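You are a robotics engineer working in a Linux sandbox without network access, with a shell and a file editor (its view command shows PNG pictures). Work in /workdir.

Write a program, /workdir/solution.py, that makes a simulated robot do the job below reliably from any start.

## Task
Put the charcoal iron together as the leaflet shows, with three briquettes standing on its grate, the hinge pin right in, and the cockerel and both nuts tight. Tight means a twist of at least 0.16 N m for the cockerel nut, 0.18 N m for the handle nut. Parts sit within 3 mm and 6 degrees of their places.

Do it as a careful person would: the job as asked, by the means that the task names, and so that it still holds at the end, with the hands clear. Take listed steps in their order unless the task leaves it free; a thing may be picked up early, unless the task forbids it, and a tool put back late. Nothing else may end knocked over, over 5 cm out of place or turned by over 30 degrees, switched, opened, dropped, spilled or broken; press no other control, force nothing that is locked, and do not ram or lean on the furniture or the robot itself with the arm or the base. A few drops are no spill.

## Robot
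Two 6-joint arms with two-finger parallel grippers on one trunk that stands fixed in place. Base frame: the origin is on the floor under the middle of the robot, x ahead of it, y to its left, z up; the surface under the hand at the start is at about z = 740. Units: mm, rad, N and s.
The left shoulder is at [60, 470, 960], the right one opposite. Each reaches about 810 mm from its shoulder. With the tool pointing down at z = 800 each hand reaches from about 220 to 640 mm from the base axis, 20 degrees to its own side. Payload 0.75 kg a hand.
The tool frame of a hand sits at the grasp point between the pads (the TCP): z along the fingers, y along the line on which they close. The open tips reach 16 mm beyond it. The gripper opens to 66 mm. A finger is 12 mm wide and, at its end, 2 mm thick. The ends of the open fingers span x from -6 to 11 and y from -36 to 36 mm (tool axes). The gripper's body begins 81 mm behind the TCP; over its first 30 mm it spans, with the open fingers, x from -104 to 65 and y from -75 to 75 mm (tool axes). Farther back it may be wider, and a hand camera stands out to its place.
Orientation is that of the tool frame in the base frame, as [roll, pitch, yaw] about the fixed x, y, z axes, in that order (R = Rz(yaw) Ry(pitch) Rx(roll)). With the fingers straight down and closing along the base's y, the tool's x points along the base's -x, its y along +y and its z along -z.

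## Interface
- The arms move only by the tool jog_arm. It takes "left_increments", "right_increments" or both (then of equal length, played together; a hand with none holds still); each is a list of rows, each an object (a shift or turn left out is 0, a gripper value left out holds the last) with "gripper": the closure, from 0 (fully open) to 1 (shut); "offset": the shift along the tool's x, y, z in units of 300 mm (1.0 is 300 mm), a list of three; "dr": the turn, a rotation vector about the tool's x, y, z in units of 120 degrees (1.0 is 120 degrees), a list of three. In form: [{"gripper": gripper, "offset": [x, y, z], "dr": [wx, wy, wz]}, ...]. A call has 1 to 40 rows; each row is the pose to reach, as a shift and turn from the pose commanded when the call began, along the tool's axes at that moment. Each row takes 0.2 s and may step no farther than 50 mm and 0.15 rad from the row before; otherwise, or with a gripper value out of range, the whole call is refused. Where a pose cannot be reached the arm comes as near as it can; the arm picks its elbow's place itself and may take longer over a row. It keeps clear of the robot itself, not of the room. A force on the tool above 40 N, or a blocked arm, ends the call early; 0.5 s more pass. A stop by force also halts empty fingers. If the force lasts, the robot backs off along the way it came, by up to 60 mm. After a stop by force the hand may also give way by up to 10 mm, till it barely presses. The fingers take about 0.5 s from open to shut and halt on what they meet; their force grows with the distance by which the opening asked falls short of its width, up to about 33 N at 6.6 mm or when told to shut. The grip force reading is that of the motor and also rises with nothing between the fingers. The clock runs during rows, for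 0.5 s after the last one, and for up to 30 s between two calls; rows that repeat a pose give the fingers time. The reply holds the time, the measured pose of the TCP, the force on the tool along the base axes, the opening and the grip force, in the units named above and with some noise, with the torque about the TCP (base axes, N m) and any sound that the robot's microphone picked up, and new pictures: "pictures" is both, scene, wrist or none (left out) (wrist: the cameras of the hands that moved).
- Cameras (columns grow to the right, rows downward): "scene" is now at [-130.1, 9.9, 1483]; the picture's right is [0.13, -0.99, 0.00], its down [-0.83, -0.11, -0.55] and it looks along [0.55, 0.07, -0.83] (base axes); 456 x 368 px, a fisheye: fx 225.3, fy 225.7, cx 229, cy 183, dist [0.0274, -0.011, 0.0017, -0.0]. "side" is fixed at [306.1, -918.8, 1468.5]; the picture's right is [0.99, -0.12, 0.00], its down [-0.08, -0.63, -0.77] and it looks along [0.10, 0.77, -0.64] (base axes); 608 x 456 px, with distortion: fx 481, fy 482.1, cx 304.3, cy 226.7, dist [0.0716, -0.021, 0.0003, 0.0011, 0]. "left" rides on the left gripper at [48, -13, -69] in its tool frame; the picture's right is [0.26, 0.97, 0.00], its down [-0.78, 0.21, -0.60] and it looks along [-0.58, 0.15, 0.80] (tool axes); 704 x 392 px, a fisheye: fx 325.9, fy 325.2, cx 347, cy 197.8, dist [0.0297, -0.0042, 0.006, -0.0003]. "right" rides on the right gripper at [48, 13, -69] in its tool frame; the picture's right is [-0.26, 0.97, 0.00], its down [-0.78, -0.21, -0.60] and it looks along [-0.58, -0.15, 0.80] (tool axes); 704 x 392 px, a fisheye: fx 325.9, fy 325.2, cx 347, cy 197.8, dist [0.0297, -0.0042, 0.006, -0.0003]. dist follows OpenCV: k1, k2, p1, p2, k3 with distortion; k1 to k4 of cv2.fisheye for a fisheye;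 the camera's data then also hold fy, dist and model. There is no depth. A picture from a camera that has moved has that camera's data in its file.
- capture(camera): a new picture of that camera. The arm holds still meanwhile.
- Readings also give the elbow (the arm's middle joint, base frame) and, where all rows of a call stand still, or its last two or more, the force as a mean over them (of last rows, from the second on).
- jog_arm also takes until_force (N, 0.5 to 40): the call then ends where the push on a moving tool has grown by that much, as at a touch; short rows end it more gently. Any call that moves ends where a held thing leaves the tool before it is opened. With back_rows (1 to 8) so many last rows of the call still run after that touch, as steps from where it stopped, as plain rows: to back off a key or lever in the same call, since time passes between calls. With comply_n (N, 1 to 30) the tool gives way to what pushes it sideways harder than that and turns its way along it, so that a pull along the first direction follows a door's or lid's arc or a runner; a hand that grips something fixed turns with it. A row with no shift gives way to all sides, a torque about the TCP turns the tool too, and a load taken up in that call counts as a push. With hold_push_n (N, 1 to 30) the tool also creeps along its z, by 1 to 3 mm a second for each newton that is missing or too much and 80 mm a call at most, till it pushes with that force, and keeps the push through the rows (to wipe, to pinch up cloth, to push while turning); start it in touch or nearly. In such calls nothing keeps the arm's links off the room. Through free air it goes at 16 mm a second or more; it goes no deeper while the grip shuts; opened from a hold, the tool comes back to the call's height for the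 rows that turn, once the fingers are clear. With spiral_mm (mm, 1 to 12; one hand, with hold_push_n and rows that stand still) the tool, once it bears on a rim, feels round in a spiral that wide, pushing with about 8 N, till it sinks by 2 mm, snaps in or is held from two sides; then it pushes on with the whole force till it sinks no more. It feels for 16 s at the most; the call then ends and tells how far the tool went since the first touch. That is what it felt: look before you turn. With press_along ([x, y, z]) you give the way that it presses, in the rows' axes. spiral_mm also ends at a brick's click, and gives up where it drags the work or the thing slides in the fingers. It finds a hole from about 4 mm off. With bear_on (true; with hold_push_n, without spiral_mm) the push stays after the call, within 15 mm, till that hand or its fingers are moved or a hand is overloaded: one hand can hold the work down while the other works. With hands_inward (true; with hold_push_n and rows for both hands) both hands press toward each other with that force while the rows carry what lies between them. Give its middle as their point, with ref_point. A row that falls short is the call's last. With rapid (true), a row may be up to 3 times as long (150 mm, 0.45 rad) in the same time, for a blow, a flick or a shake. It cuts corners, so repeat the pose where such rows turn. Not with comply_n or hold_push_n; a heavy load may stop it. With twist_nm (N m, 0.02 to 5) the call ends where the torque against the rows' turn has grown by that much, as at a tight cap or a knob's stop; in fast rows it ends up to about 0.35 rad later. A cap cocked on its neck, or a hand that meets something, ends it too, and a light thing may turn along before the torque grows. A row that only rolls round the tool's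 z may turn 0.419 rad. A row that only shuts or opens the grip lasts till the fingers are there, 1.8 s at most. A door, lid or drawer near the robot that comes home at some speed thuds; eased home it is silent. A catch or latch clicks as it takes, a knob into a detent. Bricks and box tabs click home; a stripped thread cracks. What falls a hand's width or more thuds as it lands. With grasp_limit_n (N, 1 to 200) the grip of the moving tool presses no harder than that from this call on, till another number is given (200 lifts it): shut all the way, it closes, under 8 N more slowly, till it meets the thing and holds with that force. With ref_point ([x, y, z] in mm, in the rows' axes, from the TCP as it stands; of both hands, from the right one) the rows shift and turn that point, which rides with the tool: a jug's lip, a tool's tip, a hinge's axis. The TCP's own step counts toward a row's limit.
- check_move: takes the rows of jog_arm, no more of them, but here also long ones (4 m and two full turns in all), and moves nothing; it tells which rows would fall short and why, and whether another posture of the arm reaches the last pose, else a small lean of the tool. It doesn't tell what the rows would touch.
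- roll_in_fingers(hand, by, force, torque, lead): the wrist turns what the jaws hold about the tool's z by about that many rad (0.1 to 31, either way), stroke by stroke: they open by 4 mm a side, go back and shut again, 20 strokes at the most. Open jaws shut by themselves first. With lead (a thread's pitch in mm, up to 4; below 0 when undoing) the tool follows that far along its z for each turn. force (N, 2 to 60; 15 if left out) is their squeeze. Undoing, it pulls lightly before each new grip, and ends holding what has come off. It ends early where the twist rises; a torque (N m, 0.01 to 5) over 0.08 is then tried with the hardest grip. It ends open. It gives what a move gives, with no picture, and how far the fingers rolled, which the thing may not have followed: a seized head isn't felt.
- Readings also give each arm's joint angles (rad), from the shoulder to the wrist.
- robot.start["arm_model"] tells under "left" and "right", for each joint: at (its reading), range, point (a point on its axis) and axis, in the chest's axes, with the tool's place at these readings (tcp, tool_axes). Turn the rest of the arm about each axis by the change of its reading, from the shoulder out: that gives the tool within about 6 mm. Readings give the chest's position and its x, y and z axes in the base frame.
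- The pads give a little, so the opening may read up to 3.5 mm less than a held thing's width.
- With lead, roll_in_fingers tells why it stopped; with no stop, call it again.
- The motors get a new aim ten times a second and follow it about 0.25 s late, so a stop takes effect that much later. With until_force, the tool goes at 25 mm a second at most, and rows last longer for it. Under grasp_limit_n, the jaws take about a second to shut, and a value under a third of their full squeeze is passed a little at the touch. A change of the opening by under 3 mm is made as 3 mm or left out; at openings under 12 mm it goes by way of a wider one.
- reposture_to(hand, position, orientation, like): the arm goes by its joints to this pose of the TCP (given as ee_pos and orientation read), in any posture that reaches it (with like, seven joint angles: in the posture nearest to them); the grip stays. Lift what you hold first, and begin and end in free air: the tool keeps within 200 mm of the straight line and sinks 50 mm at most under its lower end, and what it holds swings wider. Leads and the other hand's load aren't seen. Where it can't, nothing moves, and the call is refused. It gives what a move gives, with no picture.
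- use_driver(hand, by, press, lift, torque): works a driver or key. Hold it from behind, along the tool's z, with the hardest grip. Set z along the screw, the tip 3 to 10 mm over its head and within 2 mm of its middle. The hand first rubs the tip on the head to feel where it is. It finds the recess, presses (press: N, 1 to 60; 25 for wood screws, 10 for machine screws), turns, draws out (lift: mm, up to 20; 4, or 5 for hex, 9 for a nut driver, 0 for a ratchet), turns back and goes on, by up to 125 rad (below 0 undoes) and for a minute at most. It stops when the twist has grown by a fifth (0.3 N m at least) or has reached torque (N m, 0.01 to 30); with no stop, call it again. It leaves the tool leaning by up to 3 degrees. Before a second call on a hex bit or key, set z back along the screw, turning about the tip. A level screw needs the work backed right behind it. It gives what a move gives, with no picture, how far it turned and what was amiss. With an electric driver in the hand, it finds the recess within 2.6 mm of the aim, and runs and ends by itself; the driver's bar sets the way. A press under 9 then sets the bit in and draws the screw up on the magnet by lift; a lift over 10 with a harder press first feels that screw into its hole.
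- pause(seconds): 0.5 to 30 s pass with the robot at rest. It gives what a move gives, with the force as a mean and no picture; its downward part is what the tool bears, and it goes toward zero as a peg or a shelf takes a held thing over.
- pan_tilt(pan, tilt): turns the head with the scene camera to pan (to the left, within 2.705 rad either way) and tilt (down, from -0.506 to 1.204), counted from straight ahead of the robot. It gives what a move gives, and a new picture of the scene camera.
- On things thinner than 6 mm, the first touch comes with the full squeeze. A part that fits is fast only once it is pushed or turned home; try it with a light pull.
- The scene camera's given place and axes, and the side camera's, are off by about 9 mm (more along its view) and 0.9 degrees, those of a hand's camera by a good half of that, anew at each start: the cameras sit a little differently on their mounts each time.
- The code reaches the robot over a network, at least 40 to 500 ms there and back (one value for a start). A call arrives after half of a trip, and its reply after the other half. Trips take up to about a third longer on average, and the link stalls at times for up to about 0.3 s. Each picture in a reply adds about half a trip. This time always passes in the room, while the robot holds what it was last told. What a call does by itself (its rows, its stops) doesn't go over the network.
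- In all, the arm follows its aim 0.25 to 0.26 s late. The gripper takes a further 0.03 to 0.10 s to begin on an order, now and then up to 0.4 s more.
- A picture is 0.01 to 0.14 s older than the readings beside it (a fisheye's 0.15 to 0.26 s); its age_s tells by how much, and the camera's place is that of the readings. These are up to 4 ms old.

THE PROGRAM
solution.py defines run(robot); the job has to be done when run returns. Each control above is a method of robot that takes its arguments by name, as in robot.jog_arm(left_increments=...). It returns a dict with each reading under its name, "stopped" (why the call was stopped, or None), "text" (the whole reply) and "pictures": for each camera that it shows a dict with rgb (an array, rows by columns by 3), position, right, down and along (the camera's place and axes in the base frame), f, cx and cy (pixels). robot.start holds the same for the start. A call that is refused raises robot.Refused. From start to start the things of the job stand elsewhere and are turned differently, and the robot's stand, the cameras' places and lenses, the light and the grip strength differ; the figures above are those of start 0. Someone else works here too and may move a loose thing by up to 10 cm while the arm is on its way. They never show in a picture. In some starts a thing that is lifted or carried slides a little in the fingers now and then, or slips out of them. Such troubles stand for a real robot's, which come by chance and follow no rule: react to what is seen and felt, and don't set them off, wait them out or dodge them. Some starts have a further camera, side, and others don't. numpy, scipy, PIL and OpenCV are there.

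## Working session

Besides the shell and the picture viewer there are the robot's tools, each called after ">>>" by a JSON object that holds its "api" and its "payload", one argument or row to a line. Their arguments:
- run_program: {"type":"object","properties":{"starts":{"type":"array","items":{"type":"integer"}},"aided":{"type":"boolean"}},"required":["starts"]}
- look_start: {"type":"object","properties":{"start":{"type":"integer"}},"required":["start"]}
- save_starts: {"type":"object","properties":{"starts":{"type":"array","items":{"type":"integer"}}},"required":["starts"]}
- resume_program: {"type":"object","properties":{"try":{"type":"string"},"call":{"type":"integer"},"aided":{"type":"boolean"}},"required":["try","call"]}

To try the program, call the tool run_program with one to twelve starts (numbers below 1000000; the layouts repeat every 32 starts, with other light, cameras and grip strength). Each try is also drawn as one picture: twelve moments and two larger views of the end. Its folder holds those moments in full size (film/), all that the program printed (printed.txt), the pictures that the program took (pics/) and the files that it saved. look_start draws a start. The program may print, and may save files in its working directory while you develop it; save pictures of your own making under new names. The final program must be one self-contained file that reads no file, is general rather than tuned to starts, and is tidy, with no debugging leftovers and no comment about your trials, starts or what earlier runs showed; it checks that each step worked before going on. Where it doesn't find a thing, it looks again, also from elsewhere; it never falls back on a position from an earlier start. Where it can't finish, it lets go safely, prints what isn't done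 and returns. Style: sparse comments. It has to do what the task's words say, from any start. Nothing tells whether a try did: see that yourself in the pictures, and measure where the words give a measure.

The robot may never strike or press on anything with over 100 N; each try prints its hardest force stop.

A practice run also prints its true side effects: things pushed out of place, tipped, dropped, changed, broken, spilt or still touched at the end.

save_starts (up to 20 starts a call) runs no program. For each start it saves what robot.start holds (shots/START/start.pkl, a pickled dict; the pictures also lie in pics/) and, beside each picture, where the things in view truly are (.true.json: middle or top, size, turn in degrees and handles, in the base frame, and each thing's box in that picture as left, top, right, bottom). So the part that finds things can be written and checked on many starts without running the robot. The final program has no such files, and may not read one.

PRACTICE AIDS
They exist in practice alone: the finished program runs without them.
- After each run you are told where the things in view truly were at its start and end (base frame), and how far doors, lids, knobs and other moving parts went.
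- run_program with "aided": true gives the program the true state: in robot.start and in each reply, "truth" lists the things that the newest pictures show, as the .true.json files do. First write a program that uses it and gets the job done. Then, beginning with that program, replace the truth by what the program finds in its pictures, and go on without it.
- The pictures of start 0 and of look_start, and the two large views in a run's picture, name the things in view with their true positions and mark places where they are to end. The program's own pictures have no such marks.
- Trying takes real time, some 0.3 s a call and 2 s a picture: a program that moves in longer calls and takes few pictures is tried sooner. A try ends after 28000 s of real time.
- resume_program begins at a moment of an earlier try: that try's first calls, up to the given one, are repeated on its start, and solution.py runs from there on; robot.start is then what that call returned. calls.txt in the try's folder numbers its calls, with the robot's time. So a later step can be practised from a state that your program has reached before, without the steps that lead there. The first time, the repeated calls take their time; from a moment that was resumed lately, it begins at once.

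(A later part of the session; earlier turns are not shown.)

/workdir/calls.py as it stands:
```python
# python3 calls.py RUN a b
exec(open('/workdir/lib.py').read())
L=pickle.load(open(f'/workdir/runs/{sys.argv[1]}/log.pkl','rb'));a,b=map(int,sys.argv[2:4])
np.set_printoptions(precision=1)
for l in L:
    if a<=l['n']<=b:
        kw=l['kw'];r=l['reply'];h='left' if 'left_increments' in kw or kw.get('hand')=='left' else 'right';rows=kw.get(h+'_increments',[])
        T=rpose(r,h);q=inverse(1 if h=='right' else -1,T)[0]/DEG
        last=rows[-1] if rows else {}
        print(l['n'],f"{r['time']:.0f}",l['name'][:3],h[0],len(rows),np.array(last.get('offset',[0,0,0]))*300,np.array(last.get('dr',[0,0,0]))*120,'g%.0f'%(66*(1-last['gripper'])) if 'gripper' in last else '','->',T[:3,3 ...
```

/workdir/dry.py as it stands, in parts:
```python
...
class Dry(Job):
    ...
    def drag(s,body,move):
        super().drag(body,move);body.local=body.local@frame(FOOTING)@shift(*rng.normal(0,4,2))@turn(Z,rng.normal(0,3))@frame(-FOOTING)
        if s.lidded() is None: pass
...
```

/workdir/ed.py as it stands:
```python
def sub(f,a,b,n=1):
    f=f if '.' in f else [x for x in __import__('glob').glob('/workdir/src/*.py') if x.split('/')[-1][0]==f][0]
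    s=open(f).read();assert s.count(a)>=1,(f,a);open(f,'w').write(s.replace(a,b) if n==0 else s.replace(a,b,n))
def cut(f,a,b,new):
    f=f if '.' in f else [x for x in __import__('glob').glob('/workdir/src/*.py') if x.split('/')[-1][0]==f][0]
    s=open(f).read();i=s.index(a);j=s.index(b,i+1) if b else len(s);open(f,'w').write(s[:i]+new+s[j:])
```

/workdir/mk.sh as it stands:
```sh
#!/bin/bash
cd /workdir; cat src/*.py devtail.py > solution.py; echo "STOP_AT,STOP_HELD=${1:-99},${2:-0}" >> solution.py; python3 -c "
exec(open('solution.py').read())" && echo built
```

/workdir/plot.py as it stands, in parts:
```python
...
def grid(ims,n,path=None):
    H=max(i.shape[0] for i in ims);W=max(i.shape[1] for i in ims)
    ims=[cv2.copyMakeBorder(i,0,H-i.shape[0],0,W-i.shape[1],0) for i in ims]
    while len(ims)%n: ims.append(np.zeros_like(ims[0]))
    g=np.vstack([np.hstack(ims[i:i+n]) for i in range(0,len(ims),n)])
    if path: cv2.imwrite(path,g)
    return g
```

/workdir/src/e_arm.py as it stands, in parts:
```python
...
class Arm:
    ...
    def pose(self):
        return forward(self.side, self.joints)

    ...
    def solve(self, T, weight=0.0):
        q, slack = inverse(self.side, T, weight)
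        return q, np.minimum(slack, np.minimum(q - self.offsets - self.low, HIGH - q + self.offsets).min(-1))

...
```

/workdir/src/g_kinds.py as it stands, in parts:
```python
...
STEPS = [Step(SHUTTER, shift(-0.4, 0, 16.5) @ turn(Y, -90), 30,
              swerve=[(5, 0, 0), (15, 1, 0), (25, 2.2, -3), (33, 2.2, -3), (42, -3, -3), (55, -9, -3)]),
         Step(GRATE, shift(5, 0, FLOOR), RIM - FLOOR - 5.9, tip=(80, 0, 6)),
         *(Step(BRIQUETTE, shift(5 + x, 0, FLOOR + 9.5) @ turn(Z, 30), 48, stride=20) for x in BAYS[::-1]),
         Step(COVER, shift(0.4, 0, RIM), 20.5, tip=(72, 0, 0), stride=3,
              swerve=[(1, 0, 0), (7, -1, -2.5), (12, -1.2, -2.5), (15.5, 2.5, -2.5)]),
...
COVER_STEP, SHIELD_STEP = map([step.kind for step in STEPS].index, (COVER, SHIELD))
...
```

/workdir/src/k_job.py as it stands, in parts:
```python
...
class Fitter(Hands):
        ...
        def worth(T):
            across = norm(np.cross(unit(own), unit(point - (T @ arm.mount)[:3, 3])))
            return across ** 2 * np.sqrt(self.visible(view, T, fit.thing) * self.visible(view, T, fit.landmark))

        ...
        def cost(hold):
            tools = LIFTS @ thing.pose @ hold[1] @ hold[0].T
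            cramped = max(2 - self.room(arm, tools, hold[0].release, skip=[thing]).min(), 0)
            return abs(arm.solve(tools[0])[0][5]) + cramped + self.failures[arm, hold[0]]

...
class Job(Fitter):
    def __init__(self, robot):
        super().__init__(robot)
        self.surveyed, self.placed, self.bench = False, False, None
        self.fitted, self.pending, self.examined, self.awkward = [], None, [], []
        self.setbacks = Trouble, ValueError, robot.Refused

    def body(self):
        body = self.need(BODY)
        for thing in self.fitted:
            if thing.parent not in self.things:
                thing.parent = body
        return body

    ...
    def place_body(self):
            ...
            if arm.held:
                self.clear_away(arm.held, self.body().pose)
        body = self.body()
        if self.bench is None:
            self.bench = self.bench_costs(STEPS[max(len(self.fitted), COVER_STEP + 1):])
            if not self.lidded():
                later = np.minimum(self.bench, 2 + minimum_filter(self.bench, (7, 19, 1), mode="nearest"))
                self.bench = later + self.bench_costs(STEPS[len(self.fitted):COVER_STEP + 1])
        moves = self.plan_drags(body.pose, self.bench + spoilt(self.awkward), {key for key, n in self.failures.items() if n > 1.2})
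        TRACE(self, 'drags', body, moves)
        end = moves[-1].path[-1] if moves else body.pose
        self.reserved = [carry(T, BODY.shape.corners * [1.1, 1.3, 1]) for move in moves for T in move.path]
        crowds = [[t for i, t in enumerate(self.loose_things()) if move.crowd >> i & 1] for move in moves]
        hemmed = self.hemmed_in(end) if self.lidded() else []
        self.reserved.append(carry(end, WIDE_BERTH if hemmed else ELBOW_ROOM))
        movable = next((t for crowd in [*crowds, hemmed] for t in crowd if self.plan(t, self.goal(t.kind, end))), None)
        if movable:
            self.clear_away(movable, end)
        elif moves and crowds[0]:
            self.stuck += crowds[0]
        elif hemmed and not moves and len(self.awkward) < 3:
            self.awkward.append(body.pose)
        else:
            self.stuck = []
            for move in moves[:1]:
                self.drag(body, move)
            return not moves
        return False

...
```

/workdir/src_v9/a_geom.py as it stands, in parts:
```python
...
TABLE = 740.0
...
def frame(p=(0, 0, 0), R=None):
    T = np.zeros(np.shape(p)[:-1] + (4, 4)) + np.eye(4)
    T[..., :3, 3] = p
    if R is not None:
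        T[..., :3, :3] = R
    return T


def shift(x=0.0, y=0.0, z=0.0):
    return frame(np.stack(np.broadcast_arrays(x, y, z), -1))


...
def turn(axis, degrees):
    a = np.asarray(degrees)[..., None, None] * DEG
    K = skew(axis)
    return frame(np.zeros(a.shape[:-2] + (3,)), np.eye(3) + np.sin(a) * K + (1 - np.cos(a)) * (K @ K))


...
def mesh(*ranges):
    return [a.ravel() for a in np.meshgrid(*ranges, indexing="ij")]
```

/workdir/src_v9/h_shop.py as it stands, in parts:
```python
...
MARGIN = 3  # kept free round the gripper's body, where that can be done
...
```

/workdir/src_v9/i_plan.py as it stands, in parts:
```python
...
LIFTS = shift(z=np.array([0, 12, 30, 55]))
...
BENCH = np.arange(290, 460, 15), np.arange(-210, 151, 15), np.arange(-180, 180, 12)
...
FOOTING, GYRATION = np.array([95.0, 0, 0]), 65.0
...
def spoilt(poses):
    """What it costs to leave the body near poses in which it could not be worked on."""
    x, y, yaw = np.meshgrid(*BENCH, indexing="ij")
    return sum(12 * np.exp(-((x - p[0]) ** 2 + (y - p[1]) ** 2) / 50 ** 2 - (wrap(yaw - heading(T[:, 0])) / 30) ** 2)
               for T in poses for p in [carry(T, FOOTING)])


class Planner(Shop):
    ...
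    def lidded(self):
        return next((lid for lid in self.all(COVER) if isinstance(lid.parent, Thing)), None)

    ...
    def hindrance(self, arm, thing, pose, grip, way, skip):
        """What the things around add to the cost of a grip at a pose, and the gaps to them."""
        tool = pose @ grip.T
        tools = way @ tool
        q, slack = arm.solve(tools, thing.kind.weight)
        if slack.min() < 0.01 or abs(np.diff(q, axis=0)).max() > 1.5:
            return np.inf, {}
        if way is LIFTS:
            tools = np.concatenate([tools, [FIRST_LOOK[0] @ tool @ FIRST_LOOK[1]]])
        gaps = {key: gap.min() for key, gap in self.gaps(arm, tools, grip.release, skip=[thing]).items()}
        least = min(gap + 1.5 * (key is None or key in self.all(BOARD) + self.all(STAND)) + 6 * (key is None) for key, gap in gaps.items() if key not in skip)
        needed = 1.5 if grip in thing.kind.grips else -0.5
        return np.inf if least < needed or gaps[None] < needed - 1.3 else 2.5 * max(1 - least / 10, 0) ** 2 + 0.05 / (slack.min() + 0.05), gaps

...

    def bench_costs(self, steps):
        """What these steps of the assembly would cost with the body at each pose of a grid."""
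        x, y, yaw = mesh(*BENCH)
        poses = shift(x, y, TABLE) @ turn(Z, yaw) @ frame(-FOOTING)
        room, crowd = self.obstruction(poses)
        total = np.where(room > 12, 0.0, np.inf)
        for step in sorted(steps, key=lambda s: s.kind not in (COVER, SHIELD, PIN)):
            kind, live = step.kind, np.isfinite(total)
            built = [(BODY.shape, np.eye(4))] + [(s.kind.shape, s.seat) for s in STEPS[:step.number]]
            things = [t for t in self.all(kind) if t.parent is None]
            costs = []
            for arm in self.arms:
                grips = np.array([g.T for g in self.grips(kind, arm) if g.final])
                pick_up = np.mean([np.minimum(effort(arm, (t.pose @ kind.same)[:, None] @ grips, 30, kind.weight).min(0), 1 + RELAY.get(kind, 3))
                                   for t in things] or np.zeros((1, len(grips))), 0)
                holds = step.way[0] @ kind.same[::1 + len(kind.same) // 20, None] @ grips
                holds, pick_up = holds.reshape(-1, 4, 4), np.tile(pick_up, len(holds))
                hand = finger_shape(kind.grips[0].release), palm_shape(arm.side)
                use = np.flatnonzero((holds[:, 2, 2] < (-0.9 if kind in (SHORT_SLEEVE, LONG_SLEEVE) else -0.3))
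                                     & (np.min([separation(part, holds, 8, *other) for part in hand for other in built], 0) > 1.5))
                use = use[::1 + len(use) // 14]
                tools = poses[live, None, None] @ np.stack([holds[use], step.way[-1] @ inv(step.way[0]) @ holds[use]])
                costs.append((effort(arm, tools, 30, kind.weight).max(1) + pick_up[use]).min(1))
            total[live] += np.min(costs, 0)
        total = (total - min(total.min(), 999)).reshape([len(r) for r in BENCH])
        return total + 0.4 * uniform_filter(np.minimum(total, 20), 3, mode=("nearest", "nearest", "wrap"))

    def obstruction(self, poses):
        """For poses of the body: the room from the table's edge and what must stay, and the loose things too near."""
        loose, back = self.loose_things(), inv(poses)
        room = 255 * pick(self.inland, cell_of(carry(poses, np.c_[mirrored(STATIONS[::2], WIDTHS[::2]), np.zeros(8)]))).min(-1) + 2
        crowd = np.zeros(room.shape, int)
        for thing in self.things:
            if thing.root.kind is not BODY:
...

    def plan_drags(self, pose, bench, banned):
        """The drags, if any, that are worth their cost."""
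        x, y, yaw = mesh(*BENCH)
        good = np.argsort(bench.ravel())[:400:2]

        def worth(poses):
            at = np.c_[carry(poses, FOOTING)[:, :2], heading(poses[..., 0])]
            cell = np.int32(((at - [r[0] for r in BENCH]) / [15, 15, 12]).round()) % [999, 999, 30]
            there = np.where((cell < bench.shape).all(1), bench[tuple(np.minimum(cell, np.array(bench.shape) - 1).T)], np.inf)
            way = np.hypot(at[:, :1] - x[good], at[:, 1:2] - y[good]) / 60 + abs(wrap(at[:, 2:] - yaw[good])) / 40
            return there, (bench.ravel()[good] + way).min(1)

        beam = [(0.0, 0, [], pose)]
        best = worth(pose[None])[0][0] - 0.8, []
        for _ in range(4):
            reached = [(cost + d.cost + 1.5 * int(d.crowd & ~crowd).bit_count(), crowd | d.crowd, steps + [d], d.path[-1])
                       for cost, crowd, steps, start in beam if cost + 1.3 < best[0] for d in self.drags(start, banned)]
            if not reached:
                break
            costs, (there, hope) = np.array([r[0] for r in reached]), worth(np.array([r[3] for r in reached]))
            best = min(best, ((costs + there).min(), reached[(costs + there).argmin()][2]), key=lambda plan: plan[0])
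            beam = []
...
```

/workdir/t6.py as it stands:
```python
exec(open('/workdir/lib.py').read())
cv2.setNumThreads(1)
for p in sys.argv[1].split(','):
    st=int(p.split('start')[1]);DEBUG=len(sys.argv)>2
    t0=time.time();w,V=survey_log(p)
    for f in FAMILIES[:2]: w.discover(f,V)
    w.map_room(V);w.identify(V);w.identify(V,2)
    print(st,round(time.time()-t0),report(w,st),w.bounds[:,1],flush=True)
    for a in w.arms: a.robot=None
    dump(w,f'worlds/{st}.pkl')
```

```bash
cd /workdir; export OMP_NUM_THREADS=1; python3 - <<'E'
from ed import *
sub('i','''        q, slack = arm.solve(tools, thing.kind.weight)
        if slack.min() < 0.01''','''        q, slack = arm.solve(tools, thing.kind.weight)
        slack[-1] += 0.06 * (way is not LIFTS and self.margin < MARGIN)
        if slack.min() < 0.01''')
sub('i','''    def bench_costs(self, steps):
        """What these steps of the assembly would cost with the body at each pose of a grid."""
        x, y, yaw = mesh(*BENCH)
        poses = shift(x, y, TABLE) @ turn(Z, yaw) @ frame(-FOOTING)
        room, crowd = self.obstruction(poses)
        total = np.where(room > 12, 0.0, np.inf)
''','''    def work_costs(self, steps, poses):
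        """What these steps of the assembly would cost with the body at each of these poses."""
        total = np.zeros(len(poses))
''')
sub('i','''            total[live] += np.min(costs, 0)
        total = (total - min''','''            total[live] += np.min(costs, 0)
        return total

    def bench_costs(self, steps):
        """The same for a grid of poses, of which those at the fringe of a good region cost more."""
        x, y, yaw = mesh(*BENCH)
        poses = shift(x, y, TABLE) @ turn(Z, yaw) @ frame(-FOOTING)
        free, total = self.obstruction(poses)[0] > 12, np.full(len(poses), np.inf)
        total[free] = self.work_costs(steps, poses[free])
        total = (total - min''')
sub('i','''    def plan_drags(self, pose, bench, banned):
        """The drags, if any, that are worth their cost."""''','''    def plan_drags(self, pose, bench, risk):
        """The drags, if any, that are worth their cost. The risk is what staying costs beyond that of the grid."""
        banned = {key for key, n in self.failures.items() if n > 1.2}''')
sub('i','best = worth(pose[None])[0][0] - 0.8, []','best = worth(pose[None])[0][0] + risk - 0.8, []')
sub('k','''        moves = self.plan_drags(body.pose, self.bench + spoilt(self.awkward), {key for key, n in self.failures.items() if n > 1.2})
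''','''        steps = STEPS[len(self.fitted):None if self.lidded() else COVER_STEP + 1]
        risk = np.isinf(self.work_costs(steps, shift(*mesh([-4, 4], [-4, 4])) @ body.pose)).mean()
        moves = self.plan_drags(body.pose, self.bench + spoilt(self.awkward), risk * max(10 - self.dragged, 0))
''')
sub('k','''            for move in moves[:1]:
                self.drag(body, move)
''','''            self.dragged = self.dragged + 1 if moves else 0
            for move in moves[:1]:
                self.drag(body, move)
''')
sub('k','self.surveyed, self.placed, self.bench = False, False, None','self.surveyed, self.placed, self.bench, self.dragged = False, False, None, 0')
E
cat all6.sh; (python3 dry.py 8,0,1,2,3,4,5,6,7,9,10,11,12,13,14,15 0 > d0.txt 2>&1 &  python3 dry.py 16,17,18,19,20,21,22,23,24,25,26,27,28,29,30,31 0 > d1.txt 2>&1 &) ; sleep 575;  cat d0.txt d1.txt | cut -c1-230
```

```text
export OMP_NUM_THREADS=1 OPENBLAS_NUM_THREADS=1
(python t6.py 012_start1,012_start2,012_start4,012_start5,012_start6,012_start8 > /tmp/a.txt &  python t6.py 012_start9,012_start12,012_start15,012_start18,012_start23,012_start27 > /tmp/b.txt; wait); cat /tmp/a.txt /tmp/b.txt
8 OK sim1469 calls623 cpu59 {'put shutter': 2, 'put handle': 1, 'drag': 6, 'put briquette': 1, 'put long sleeve': 1, 'put short sleeve': 3, 'watch': 1, 'put cockerel': 2, 'put nut': 1} [('hin', 168, 37)]
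0 OK sim1203 calls529 cpu55 {'put grate': 1, 'put lid': 1, 'put short sleeve': 2, 'drag': 3, 'put shutter': 1, 'put briquette': 1, 'put handle': 1, 'put cockerel': 2, 'watch': 1} [('hin', 192, 37)]
1 OK sim1201 calls521 cpu54 {'put handle': 2, 'put lid': 1, 'drag': 4, 'put shutter': 1, 'put briquette': 1, 'put long sleeve': 1, 'watch': 1, 'put cockerel': 1} [('hin', 200, 39)]
2 OK sim1327 calls565 cpu62 {'put lid': 1, 'put handle': 2, 'drag': 4, 'put shutter': 1, 'put briquette': 1, 'put short sleeve': 1, 'watch': 1, 'put cockerel': 3} [('hin', 168, 42)]
   LIMIT left -0.03 nut
3 OK sim1329 calls557 cpu60 {'put handle': 1, 'drag': 3, 'put long sleeve': 4, 'watch': 1, 'put cockerel': 2, 'put short sleeve': 1, 'put nut': 1} [('hin', 200, 51)]
4 OK sim1237 calls536 cpu79 {'put short sleeve': 2, 'put handle': 1, 'put lid': 1, 'drag': 5, 'put briquette': 1, 'watch': 1, 'put cockerel': 2} [('hin', 216, 41)]
5 OK sim1215 calls525 cpu49 {'put handle': 1, 'drag': 5, 'put shutter': 1, 'put briquette': 3, 'watch': 1, 'put cockerel': 1, 'put nut': 1} [('hin', 200, 44)]
6 OK sim1354 calls571 cpu63 {'put lid': 1, 'put handle': 1, 'drag': 4, 'put briquette': 2, 'put long sleeve': 2, 'watch': 1, 'put cockerel': 2, 'put nut': 1} [('hin', 200, 37)]
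7 OK sim1154 calls509 cpu55 {'put handle': 1, 'drag': 4, 'put shutter': 1, 'put briquette': 1, 'put short sleeve': 1, 'put long sleeve': 1, 'watch': 1, 'put cockerel': 2} [('hin', 200, 41)]
16 OK sim1179 calls515 cpu47 {'put grate': 1, 'put lid': 1, 'put handle': 1, 'drag': 5, 'put briquette': 2, 'watch': 1, 'put cockerel': 1} [('hin', 184, 37)]
17 OK sim1225 calls519 cpu46 {'put handle': 1, 'drag': 6, 'put shutter': 1, 'put briquette': 1, 'watch': 1, 'put cockerel': 1, 'put long sleeve': 1} [('hin', 152, 41)]
18 OK sim1256 calls538 cpu48 {'put lid': 1, 'put handle': 2, 'drag': 5, 'put briquette': 2, 'watch': 1, 'put cockerel': 2} [('hin', 192, 38)]
19 OK sim1147 calls489 cpu40 {'put lid': 1, 'drag': 4, 'put shutter': 1, 'watch': 1, 'put cockerel': 2, 'put handle': 1} [('hin', 176, 35)]
20 OK sim1560 calls649 cpu66 {'put handle': 1, 'drag': 3, 'put shutter': 1, 'put briquette': 1, 'put short sleeve': 4, 'watch': 1, 'put cockerel': 3, 'put long sleeve': 3, 'put nut': 2} [('hin', 208, 51)]
21 OK sim1233 calls523 cpu46 {'put short sleeve': 1, 'put handle': 1, 'put lid': 1, 'drag': 3, 'put briquette': 2, 'watch': 1, 'put cockerel': 2} [('hin', 200, 36)]
22 OK sim1454 calls628 cpu62 {'put handle': 1, 'put short sleeve': 3, 'put lid': 1, 'drag': 5, 'put shutter': 1, 'put briquette': 1, 'watch': 1, 'put cockerel': 2, 'put long sleeve': 4} [('hin', 200, 39)]
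23 OK sim1291 calls554 cpu55 {'put briquette': 2, 'put lid': 1, 'put handle': 1, 'drag': 5, 'put short sleeve': 1, 'watch': 1, 'put cockerel': 2, 'put nut': 1} [('hin', 168, 38)]
24 OK sim1279 calls545 cpu43 {'put lid': 1, 'drag': 4, 'put shutter': 1, 'put briquette': 2, 'put short sleeve': 2, 'watch': 1, 'put cockerel': 1, 'put handle': 1} [('hin', 152, 37)]
25 OK sim1220 calls531 cpu58 {'put grate': 1, 'put lid': 1, 'put short sleeve': 2, 'drag': 4, 'put briquette': 2, 'put handle': 1, 'watch': 1, 'put cockerel': 1} [('hin', 200, 40)]
26 OK sim1401 calls595 cpu46 {'put long sleeve': 1, 'put lid': 1, 'put handle': 1, 'drag': 3, 'put shutter': 1, 'put briquette': 2, 'watch': 1, 'put cockerel': 2, 'put short sleeve': 2, 'put nut': 2} [('hin', 192, 37)]
```

```bash
cd /workdir; ./mk.sh 99 0; cp -r src src_v10
```

```text
built
```

>>> {"api": "run_program", "payload": {
  "starts": [197,199,200,202]
}}

```text
start 197: the program ran to its end; ended at 1854 s after 798 calls; force stops 0; side effects: none; picture: runs/034_start197/film.png
truly, at the start (base frame, mm): charcoal iron body middle [527.0, 16.0, 787.0], turned -166.0 degrees; air shutter middle [287.0, -104.0, 746.0], turned 33.0 degrees; fire grate middle [473.0, 260.0, 768.0], turned -113.0 degrees; charcoal briquette middle [693.0, 492.0, 762.0], turned -138.0 degrees; charcoal briquette middle [710.0, 332.0, 762.0], turned 82.0 degrees; charcoal briquette middle [649.0, 216.0, 762.0], turned 92.0 degrees; iron lid middle [310.0, 339.0, 792.0], turned -90.0 degrees; hinge pin middle [431.0, -320.0, 756.0], turned -90.0 degrees; heat shield middle [585.0, -223.0, 759.0], turned -122.0 degrees; wooden handle middle [329.0, 69.0, 752.0], turned -69.0 degrees; short sleeve middle [445.0,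 -424.0, 750.0], turned 128.0 degrees; long sleeve middle [510.0, -97.0, 759.0], turned -96.0 degrees; short sleeve middle [266.0, -262.0, 750.0], turned -10.0 degrees; long sleeve middle [408.0, -411.0, 759.0], turned 56.0 degrees; cockerel nut middle [392.0, -134.0, 752.0], turned -23.0 degrees; handle nut middle [608.0, -347.0, 747.0], turned -132.0 degrees
truly, at the end (base frame, mm): charcoal iron body middle [328.0, 22.0, 787.0], turned 89.0 degrees; air shutter middle [325.0, -84.0, 779.0], turned 89.0 degrees; fire grate middle [328.0, 8.0, 780.0], turned 89.0 degrees; charcoal briquette middle [324.0, -45.0, 783.0], turned 88.0 degrees; charcoal briquette middle [327.0, 6.0, 783.0], turned 88.0 degrees; charcoal briquette middle [329.0, 54.0, 783.0], turned -31.0 degrees; iron lid middle [327.0, 22.0, 870.0], turned 89.0 degrees; hinge pin middle [331.0, -91.0, 825.0], turned 89.0 degrees; heat shield middle [326.0, 8.0, 842.0], turned -91.0 degrees; wooden handle middle [326.0, 7.0, 893.0], turned -92.0 degrees; short sleeve middle [324.0, -47.0, 831.0], turned -176.0 degrees; long sleeve middle [325.0, -46.0, 862.0], turned -159.0 degrees; short sleeve middle [328.0, 62.0, 831.0], turned 50.0 degrees; long sleeve middle [328.0, 63.0, 862.0], turned -53.0 degrees; cockerel nut middle [330.0, 112.0, 848.0], turned 66.0 degrees; handle nut middle [325.0, -47.0, 912.0], turned 11.0 degrees
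113 336s Trying again: the grate is not where it was
452 1115s Trying again: the right arm was halted: stopped in row 7 (right hand): the held thing left the tool; the commanded pose is now the measured one
FINISHED
fitted 16 calls 798 t 1853.7 cpu 174

start 199: the program ran to its end; ended at 1989 s after 766 calls; force stops 0; side effects: none; picture: runs/034_start199/film.png
truly, at the start (base frame, mm): charcoal iron body middle [482.0, 10.0, 787.0], turned 83.0 degrees; air shutter middle [648.0, -487.0, 746.0], turned 175.0 degrees; fire grate middle [432.0, 318.0, 768.0], turned -96.0 degrees; charcoal briquette middle [679.0, 353.0, 762.0], turned 157.0 degrees; charcoal briquette middle [540.0, 177.0, 762.0], turned -125.0 degrees; charcoal briquette middle [559.0, 295.0, 762.0], turned 96.0 degrees; iron lid middle [298.0, 313.0, 792.0], turned 87.0 degrees; hinge pin middle [431.0, -370.0, 756.0], turned -90.0 degrees; heat shield middle [589.0, -263.0, 759.0], turned -103.0 degrees; wooden handle middle [328.0, 75.0, 752.0], turned -105.0 degrees; short sleeve middle [270.0, -261.0, 750.0], turned -134.0 degrees; long sleeve middle [501.0, -306.0, 759.0], turned 168.0 degrees; short sleeve middle [268.0, -25.0, 750.0], turned 163.0 degrees; long sleeve middle [265.0, -149.0, 759.0], turned 111.0 degrees; cockerel nut middle [283.0, -424.0, 749.0], turned 7.0 degrees; handle nut middle [467.0, -462.0, 747.0], turned -74.0 degrees
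truly, at the end (base frame, mm): charcoal iron body middle [347.0, -41.0, 787.0], turned 88.0 degrees; air shutter middle [342.0, -147.0, 779.0], turned 88.0 degrees; fire grate middle [346.0, -55.0, 780.0], turned 88.0 degrees; charcoal briquette middle [343.0, -106.0, 783.0], turned 148.0 degrees; charcoal briquette middle [348.0, -11.0, 783.0], turned -33.0 degrees; charcoal briquette middle [348.0, -57.0, 783.0], turned -32.0 degrees; iron lid middle [346.0, -40.0, 870.0], turned 88.0 degrees; hinge pin middle [348.0, -153.0, 825.0], turned 87.0 degrees; heat shield middle [345.0, -54.0, 842.0], turned -92.0 degrees; wooden handle middle [347.0, -56.0, 893.0], turned -92.0 degrees; short sleeve middle [348.0, 0.0, 831.0], turned 39.0 degrees; long sleeve middle [347.0, 1.0, 862.0], turned 137.0 degrees; short sleeve middle [343.0, -109.0, 831.0], turned -51.0 degrees; long sleeve middle [343.0, -110.0, 862.0], turned 169.0 degrees; cockerel nut middle [351.0, 49.0, 848.0], turned -13.0 degrees; handle nut middle [348.0, 0.0, 912.0], turned 98.0 degrees
50 241s Trying again: the handle seems to have moved
51 250s Trying again: the handle is not where it was
FINISHED
fitted 16 calls 766 t 1988.8 cpu 185

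start 200: the program ran to its end; ended at 4285 s after 1310 calls; force stops 0; side effects: none; picture: runs/034_start200/film.png
truly, at the start (base frame, mm): charcoal iron body middle [390.0, 232.0, 787.0], turned -172.0 degrees; air shutter middle [441.0, 6.0, 746.0], turned -108.0 degrees; fire grate middle [488.0, 420.0, 768.0], turned -85.0 degrees; charcoal briquette middle [736.0, 471.0, 762.0], turned 67.0 degrees; charcoal briquette middle [611.0, 368.0, 762.0], turned 91.0 degrees; charcoal briquette middle [584.0, 171.0, 762.0], turned -69.0 degrees; iron lid middle [353.0, 467.0, 792.0], turned 90.0 degrees; hinge pin middle [441.0, -303.0, 756.0], turned -93.0 degrees; heat shield middle [565.0, -160.0, 759.0], turned -85.0 degrees; wooden handle middle [322.0, -3.0, 752.0], turned 95.0 degrees; short sleeve middle [484.0, -67.0, 750.0], turned 33.0 degrees; long sleeve middle [519.0, -14.0, 759.0], turned 86.0 degrees; short sleeve middle [504.0, -201.0, 747.0], turned -87.0 degrees; long sleeve middle [447.0, -237.0, 767.0], turned -87.0 degrees; cockerel nut middle [311.0, -366.0, 753.0], turned -50.0 degrees; handle nut middle [489.0, -411.0, 747.0], turned -161.0 degrees
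truly, at the end (base frame, mm): charcoal iron body middle [367.0, -35.0, 787.0], turned -12.0 degrees; air shutter middle [263.0, -13.0, 779.0], turned -12.0 degrees; fire grate middle [354.0, -33.0, 780.0], turned -12.0 degrees; charcoal briquette middle [304.0, -21.0, 783.0], turned 108.0 degrees; charcoal briquette middle [351.0, -31.0, 783.0], turned 48.0 degrees; charcoal briquette middle [398.0, -42.0, 783.0], turned 168.0 degrees; iron lid middle [368.0, -36.0, 870.0], turned -12.0 degrees; hinge pin middle [256.0, -18.0, 825.0], turned -12.0 degrees; heat shield middle [354.0, -33.0, 842.0], turned 168.0 degrees; wooden handle middle [353.0, -33.0, 893.0], turned 168.0 degrees; short sleeve middle [300.0, -21.0, 831.0], turned 129.0 degrees; long sleeve middle [408.0, -43.0, 862.0], turned 14.0 degrees; short sleeve middle [407.0, -44.0, 831.0], turned -4.0 degrees; long sleeve middle [299.0, -22.0, 862.0], turned -52.0 degrees; cockerel nut middle [454.0, -53.0, 848.0], turned 166.0 degrees; handle nut middle [300.0, -21.0, 912.0], turned -3.0 degrees
451 1304s Trying again: no way was found to bring the cockerel to its seat
675 1878s Trying again: the fingers did not get round the shield
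894 2423s Trying again: the nut did not catch on its thread
895 2425s Trying again: the right arm was halted: stopped in row 4 (right hand): the held thing left the tool; the commanded pose is now the measured one
950 2674s Trying again: the nut was not found
990 2852s Trying again: the nut was not found
1030 3031s Trying again: the nut was not found
1070 3209s Trying again: the nut was not found
1110 3387s Trying again: the nut was not found
1150 3565s Trying again: the nut was not found
1191 3744s Trying again: the nut was not found
1230 3922s Trying again: the nut was not found
1269 4099s Trying again: the nut was not found
1308 4276s Trying again: the nut was not found
GAVE UP
fitted 15 calls 1310 t 4285.1 cpu 295

start 202: the program ran to its end; ended at 2803 s after 1169 calls; force stops 0; side effects: none; picture: runs/034_start202/film.png
truly, at the start (base frame, mm): charcoal iron body middle [529.0, -73.0, 787.0], turned 89.0 degrees; air shutter middle [312.0, -11.0, 746.0], turned 10.0 degrees; fire grate middle [480.0, 264.0, 768.0], turned -94.0 degrees; charcoal briquette middle [577.0, 386.0, 762.0], turned -33.0 degrees; charcoal briquette middle [535.0, 106.0, 762.0], turned -161.0 degrees; charcoal briquette middle [629.0, 133.0, 762.0], turned -108.0 degrees; iron lid middle [351.0, 258.0, 792.0], turned -92.0 degrees; hinge pin middle [393.0, -459.0, 756.0], turned -98.0 degrees; heat shield middle [518.0, -349.0, 759.0], turned -99.0 degrees; wooden handle middle [379.0, -149.0, 752.0], turned -94.0 degrees; short sleeve middle [447.0, -345.0, 758.0], turned 22.0 degrees; long sleeve middle [309.0, -147.0, 759.0], turned 135.0 degrees; short sleeve middle [386.0, -318.0, 758.0], turned 52.0 degrees; long sleeve middle [642.0, -118.0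, 759.0], turned -160.0 degrees; cockerel nut middle [285.0, -292.0, 752.0], turned 40.0 degrees; handle nut middle [587.0, -494.0, 747.0], turned -79.0 degrees
truly, at the end (base frame, mm): charcoal iron body middle [343.0, -120.0, 787.0], turned 82.0 degrees; air shutter middle [329.0, -225.0, 779.0], turned 82.0 degrees; fire grate middle [343.0, -134.0, 780.0], turned 82.0 degrees; charcoal briquette middle [335.0, -184.0, 783.0], turned 22.0 degrees; charcoal briquette middle [348.0, -89.0, 783.0], turned 82.0 degrees; charcoal briquette middle [341.0, -136.0, 783.0], turned 142.0 degrees; iron lid middle [344.0, -118.0, 870.0], turned 82.0 degrees; hinge pin middle [335.0, -231.0, 825.0], turned 82.0 degrees; heat shield middle [342.0, -133.0, 842.0], turned 82.0 degrees; wooden handle middle [342.0, -133.0, 893.0], turned -98.0 degrees; short sleeve middle [350.0, -78.0, 831.0], turned 44.0 degrees; long sleeve middle [351.0, -78.0, 862.0], turned -6.0 degrees; short sleeve middle [335.0, -187.0, 831.0], turned 88.0 degrees; long sleeve middle [335.0, -188.0, 862.0], turned 73.0 degrees; cockerel nut middle [355.0, -31.0, 848.0], turned 180.0 degrees; handle nut middle [350.0, -78.0, 912.0], turned 90.0 degrees
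173 473s Trying again: the fingers did not get round the briquette
435 1094s Trying again: the hinge pin has fallen off
480 1207s Trying again: the hinge pin has fallen off
526 1326s Trying again: the hinge pin has fallen off
569 1435s Trying again: the hinge pin has fallen off
625 1575s Trying again: the hinge pin has fallen off
739 1865s Trying again: the cockerel did not catch on its thread
FINISHED
fitted 16 calls 1169 t 2803.1 cpu 273
```

```bash
cd /workdir; cat d0.txt d1.txt | grep -v " OK " | cut -c1-300; cat d0.txt d1.txt | grep -c " OK "; awk '$1>=860 && $1<=955' runs/034_start200/trace.txt | cut -c1-220
```

```text
   LIMIT left -0.03 nut
28 FAIL at 5 sim1129 calls479 cpu428 {'put handle': 1, 'drag': 23, 'put grate': 1, 'put briquette': 2} 
    handl:l15 l15 | handl:l15 l15 | D461,27,93 | D390,37,10 | D390,39,1 | D386,27,21 | D394,40,1 | D421,4,61 | D396,37,5 | D390,38,0 | D415,18,54 | D391,34,79 | grate:l0 l0 | grate:l0 l0 | D359,15,66 | D427,55,64 | D441,42,84 | D395,39,4 | D390,38,0 | shutt:NONE | !!no way was found to bring the shu
31
860 2325s look r nut:0.75/1.00[-0.2  0.2  1.3][-0.1 -0.5  0.4]
862 2329s reached r gap35.7 F[-3. -0.  2.] [1.9 0.2 1.6]
863 2330s close r gap25.1 F[ 0. -0.  4.] w25.9
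864 2332s look r nut:0.71/1.00[0.1 0.  0.7][ 0.4 -0.2  0.5]
864 2332s == CK 15 cpu229
864 2332s plan nut[ 589. -375.  803.] r0@[ 589. -375.] r1@[409. -40.]
867 2345s look r lid:0.75/0.48[ 0.3 -0.4  0.1][-0.1 -0.2  0.4] nut:0.65/1.00[-0.2 -0.1  0.5][ 0.  -0.2  0. ]
868 2347s look r lid:0.74/0.49[ 0.2 -0.  -0.1][ 0.2 -0.   0.2] nut:0.65/1.00[-0.   0.   0.2][ 0.1 -0.2 -0.4]
869 2349s look r lid:0.75/0.48[ 0.3  0.1 -0.5][-0.5  0.  -0.1] nut:0.64/1.00[-0.   0.   0.1][ 0.1 -0.1 -0.3]
870 2351s approach r gap25.1 F[3. 4. 2.] [0.5 0.1 3.1]
872 2354s approach r gap25.1 F[12. 13.  0.] [ 0.1  0.4 -0.7]
877 2362s bear r gap25.1 F[4. 5. 0.] -6.2 [-0.5  0.3 -3.8]
882 2378s pulled r gap25.1 F[ -8.  -9. -18.] False 5.0 2.9
890 2408s pulled r gap24.3 F[ -7.  -9. -14.] False 8.8 4.7
894 2423s !! Trying again: the nut did not catch on its thread
894 2423s == CK 15 cpu230
894 2423s plan nut[408. -41. 929.] r1@[408. -41.] r1@[409. -40.]
895 2425s !! Trying again: the right arm was halted: stopped in row 4 (right hand): the held thing left the tool; the commanded pose is now the measured one
895 2425s lost nut[409. -39. 947.]
896 2427s == CK 15 cpu230
898 2433s identify missing ['nut']
899 2440s identify missing ['nut']
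903 2460s identify missing ['nut']
903 2460s among nut 0.0 None
905 2471s identify missing ['nut']
905 2471s among nut 0.0 None
907 2482s identify missing ['nut']
907 2482s among nut 0.0 None
910 2499s identify missing ['nut']
910 2499s among nut 0.0 None
928 2575s identify missing ['nut']
950 2674s identify missing ['nut']
950 2674s !! Trying again: the nut was not found
950 2674s == CK 15 cpu248
```

View /workdir/runs/034_start200/film.png

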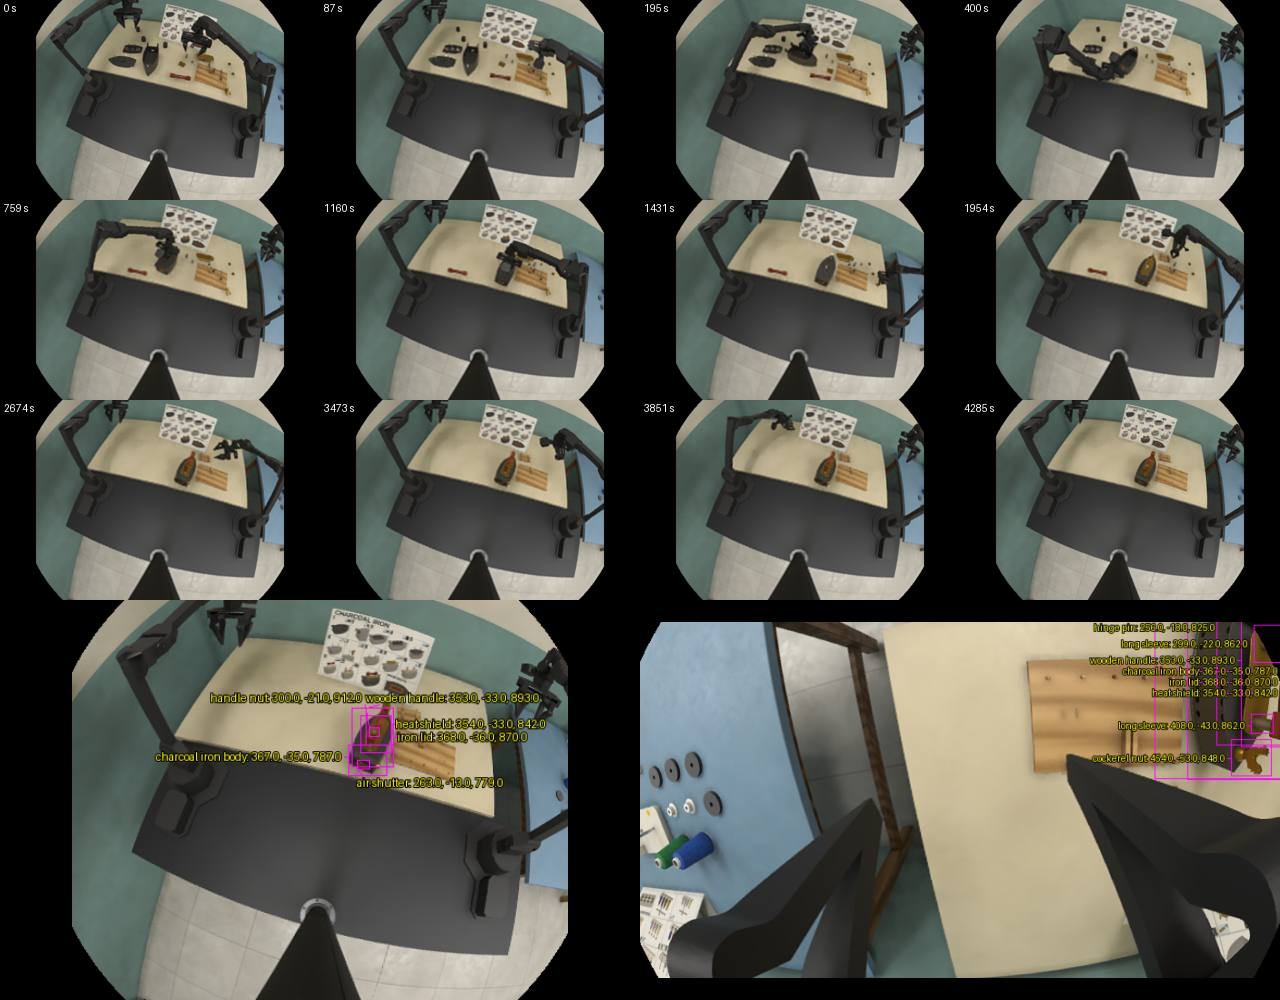

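```bash
cd /workdir; cat sheet.py; ls runs/034_start200/dbg | awk -F. '$1>=860' | tr '\n' ' '; python3 calls.py 034_start200 869 897 | cut -c1-250; ls runs/034_start200/pics | tail -170 | head -20
```

```text
import sys,cv2,numpy as np,glob
# sheet.py run n1,n2,.. [crop x0,y0,x1,y1 of 1056x588] [scale]
run=glob.glob(f'/workdir/runs/{sys.argv[1]}*')[0] if '_' not in sys.argv[1] else f'/workdir/runs/{sys.argv[1]}'
c=list(map(int,sys.argv[3].split(','))) if len(sys.argv)>3 else [230,60,830,520];z=float(sys.argv[4]) if len(sys.argv)>4 else 1
ims=[]
for n in sys.argv[2].split(','):
    im=cv2.imread(f'{run}/dbg/{int(n):04d}.jpg')[c[1]:c[3],c[0]:c[2]];im=cv2.resize(im,None,fx=z,fy=z,interpolation=cv2.INTER_AREA if z<1 else cv2.INTER_CUBIC).copy()
    cv2.putText(im,n,(5,20),0,.7,(255,255,255),2);ims.append(im)
k=max(1,1850//ims[0].shape[1]);k=min(k,len(ims));ims+=[ims[0]*0]*(-len(ims)%k)
cv2.imwrite('/workdir/v/a.png',np.vstack([np.hstack(ims[i:i+k]) for i in range(0,len(ims),k)]))
0860.jpg 0864.jpg 0867.jpg 0868.jpg 0869.jpg 869 2349 jog r 4 [-0.3 -0.2  6.4] [-0.1  0.1 -0.2]  -> [410.4 -47.3 943.3] q [  -1.5   92.2 -150.5] gap 25.1 F [12. 14.  0.] 0.05 
870 2351 jog r 3 [-0.4 -0.  19. ] [-0.9 -1.4 -0.1]  -> [410.5 -47.3 938.3] q [  -1.6   91.3 -150.7] gap 25.1 F [3. 4. 2.] -0.04 
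871 2353 jog r 4 [  1.5  -0.3 -11.7] [0.3 0.5 0.5]  -> [410.9 -47.  949.2] q [  -1.6   94.  -150.7] gap 25.1 F [ -8. -10.  -3.] 0.02 
872 2354 jog r 4 [-0.9  0.7 -5.2] [0.6 1.1 0. ]  -> [410.8 -47.6 942. ] q [  -1.7   91.5 -150.7] gap 25.1 F [12. 13.  0.] -0.01 
873 2356 jog r 4 [-1.2 -0.9 23.4] [-0.7 -1.6 -0. ]  -> [411.3 -47.  935.5] q [  -1.7   90.5 -150.7] gap 25.1 F [2. 2. 3.] 0.0 
874 2358 jog r 3 [-0.  -0.1  2.5] [-0.  0. -0.]  -> [411.3 -47.  933.2] q [  -1.7   90.1 -150.7] gap 25.1 F [1. 2. 2.] 0.0 
875 2359 jog r 3 [-0.  -0.1  2.5] [-0.  0. -0.]  -> [411.2 -47.1 931. ] q [  -1.7   89.6 -150.7] gap 25.1 F [2. 2. 3.] -0.02 
876 2361 jog r 3 [-0.  -0.1  2.5] [ 0.  0. -0.]  -> [411.4 -47.5 928.1] q [  -1.7   89.5 -150.7] gap 25.1 F [-0. -1.  6.] 0.0 
877 2362 jog r 3 [  0.8  -0.  -13.5] [0.8 1.4 0. ]  -> [411.4 -47.5 928.1] q [  -1.7   89.  -150.7] gap 25.1 F [4. 5. 0.] 0.04 
878 2364 jog r 3 [-1.2  0.2 16.7] [-0.8 -1.4 -0.1]  -> [411.4 -47.5 928.1] q [  -1.7   89.  -150.7] gap 25.1 F [-1. -2.  7.] 0.04 
879 2369 jog r 22 [ 0.6  1.2 -3.9] [ -1.6   0.1 130.4]  -> [409.8 -48.7 927.9] q [ -1.7  92.3 -20.7] gap 25.1 F [ -8. -10.  -1.] 0.07 
880 2374 jog r 22 [ -0.3   0.7 -12.1] [ -3.3  -0.9 130.2]  -> [409.7 -46.7 927.1] q [ -0.2  90.2 109.1] gap 25.1 F [ 9. 10.  3.] 0.02 
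881 2377 jog r 8 [0.8 0.2 0. ] [-0.7 -0.1 35.3]  -> [410.1 -46.5 926.8] q [ -0.8  89.5 145. ] gap 25.1 F [-2. -3. -8.] 0.05 
882 2378 jog r 5 [  1.2   0.9 -11.6] [-0.4  0.3 -0.5]  -> [409.9 -47.3 929.7] q [ -0.8  90.4 145. ] gap 25.1 F [ -8.  -9. -18.] 0.04 
883 2384 jog r 22 [-2.3 -1.6 15.9] [   3.9    0.5 -129.9]  -> [410.  -48.  931.8] q [-1.1 93.1 15.3] gap 25.1 F [-6. -8. -4.] -0.05 
884 2389 jog r 22 [ -0.4  -1.4 -12.2] [   3.    -0.9 -129.8]  -> [410.4 -47.7 931.8] q [  -2.2   91.6 -114.2] gap 24.7 F [ 6.  8. -2.] -0.05 
885 2392 jog r 8 [ 0.8 -0.1  0.1] [  0.6  -0.1 -35.3]  -> [410.4 -47.5 931.9] q [  -1.9   90.7 -149.7] gap 24.7 F [ 5.  8. -3.] -0.04 
886 2393 jog r 4 [ 0.  -0.1  6.5] [0.1 0.1 0.6]  -> [410.4 -47.7 931.7] q [  -1.6   89.6 -149.9] gap 24.7 F [7. 9. 5.] 0.06 
887 2398 jog r 22 [-1.3  0.  12. ] [ -3.7   0.3 130.2]  -> [409.9 -47.9 931.5] q [ -1.9  92.4 -19.8] gap 24.7 F [ -9. -11.   3.] 0.06 
888 2404 jog r 22 [ -0.3   0.7 -12.1] [ -3.3  -0.9 130.2]  -> [410.  -47.4 930.7] q [ -0.4  90.4 109.8] gap 24.7 F [7. 8. 4.] 0.05 
889 2406 jog r 8 [0.8 0.2 0. ] [-0.7 -0.1 35.3]  -> [410.1 -47.4 930.6] q [ -0.7  89.8 145.5] gap 24.7 F [ 3.  4. -0.] 0.02 
890 2408 jog r 6 [  0.4   0.8 -14.2] [-0.3  0.4 -0.7]  -> [410.1 -48.2 935.3] q [ -0.9  91.2 145.4] gap 24.3 F [ -7.  -9. -14.] 0.01 
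891 2414 jog r 22 [-2.3 -1.4 15.8] [   4.2    0.4 -130.1]  -> [410.2 -47.8 936.2] q [-1.1 94.1 15.8] gap 23.9 F [-5. -5. -1.] -0.05 
892 2419 jog r 22 [ -0.1  -0.7 -12.1] [   3.1   -1.1 -130.1]  -> [410.  -47.9 936.3] q [  -2.1   91.5 -114.2] gap 23.9 F [10. 12.  2.] -0.06 
893 2422 jog r 8 [1.4 0.2 0.1] [  0.6   0.  -35.3]  -> [410.  -47.8 936.4] q [  -1.6   90.7 -149.8] gap 23.9 F [7. 9. 0.] -0.06 
894 2423 jog r 5 [ 1.6 -0.5 -6. ] [-0.7 -0.9  0.7]  -> [410.  -48.  939.4] q [  -1.8   94.4 -149.9] gap 23.9 F [-10. -12. -18.] 0.04 
895 2425 jog r 6 [-0.7  0.1 -8.4] [ 0.2 -0.3 -1. ]  -> [410.4 -46.4 957. ] q [  -1.4   97.2 -150.4] gap 0.0 F [-2. -3. -1.] -0.02 stopped in row 4 (right hand): the held thing left
896 2427 jog r 1 [0 0 0] [0 0 0] g20 -> [409.8 -47.2 958.6] q [  -1.4   97.8 -150.3] gap 20.1 F [ -8. -10.  -2.] 0.0 
897 2428 rep r 0 [0 0 0] [0 0 0]  -> [410.1 -46.9 958.3] q [  -1.4   97.4 -150.2] gap 20.1 F [3. 5. 0.] 0.0 
712_right.json
712_right.png
713_right.json
713_right.png
714_right.json
714_right.png
725_right.json
725_right.png
726_right.json
726_right.png
731_right.json
731_right.png
732_right.json
732_right.png
733_right.json
733_right.png
736_right.json
736_right.png
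737_right.json
737_right.png
```

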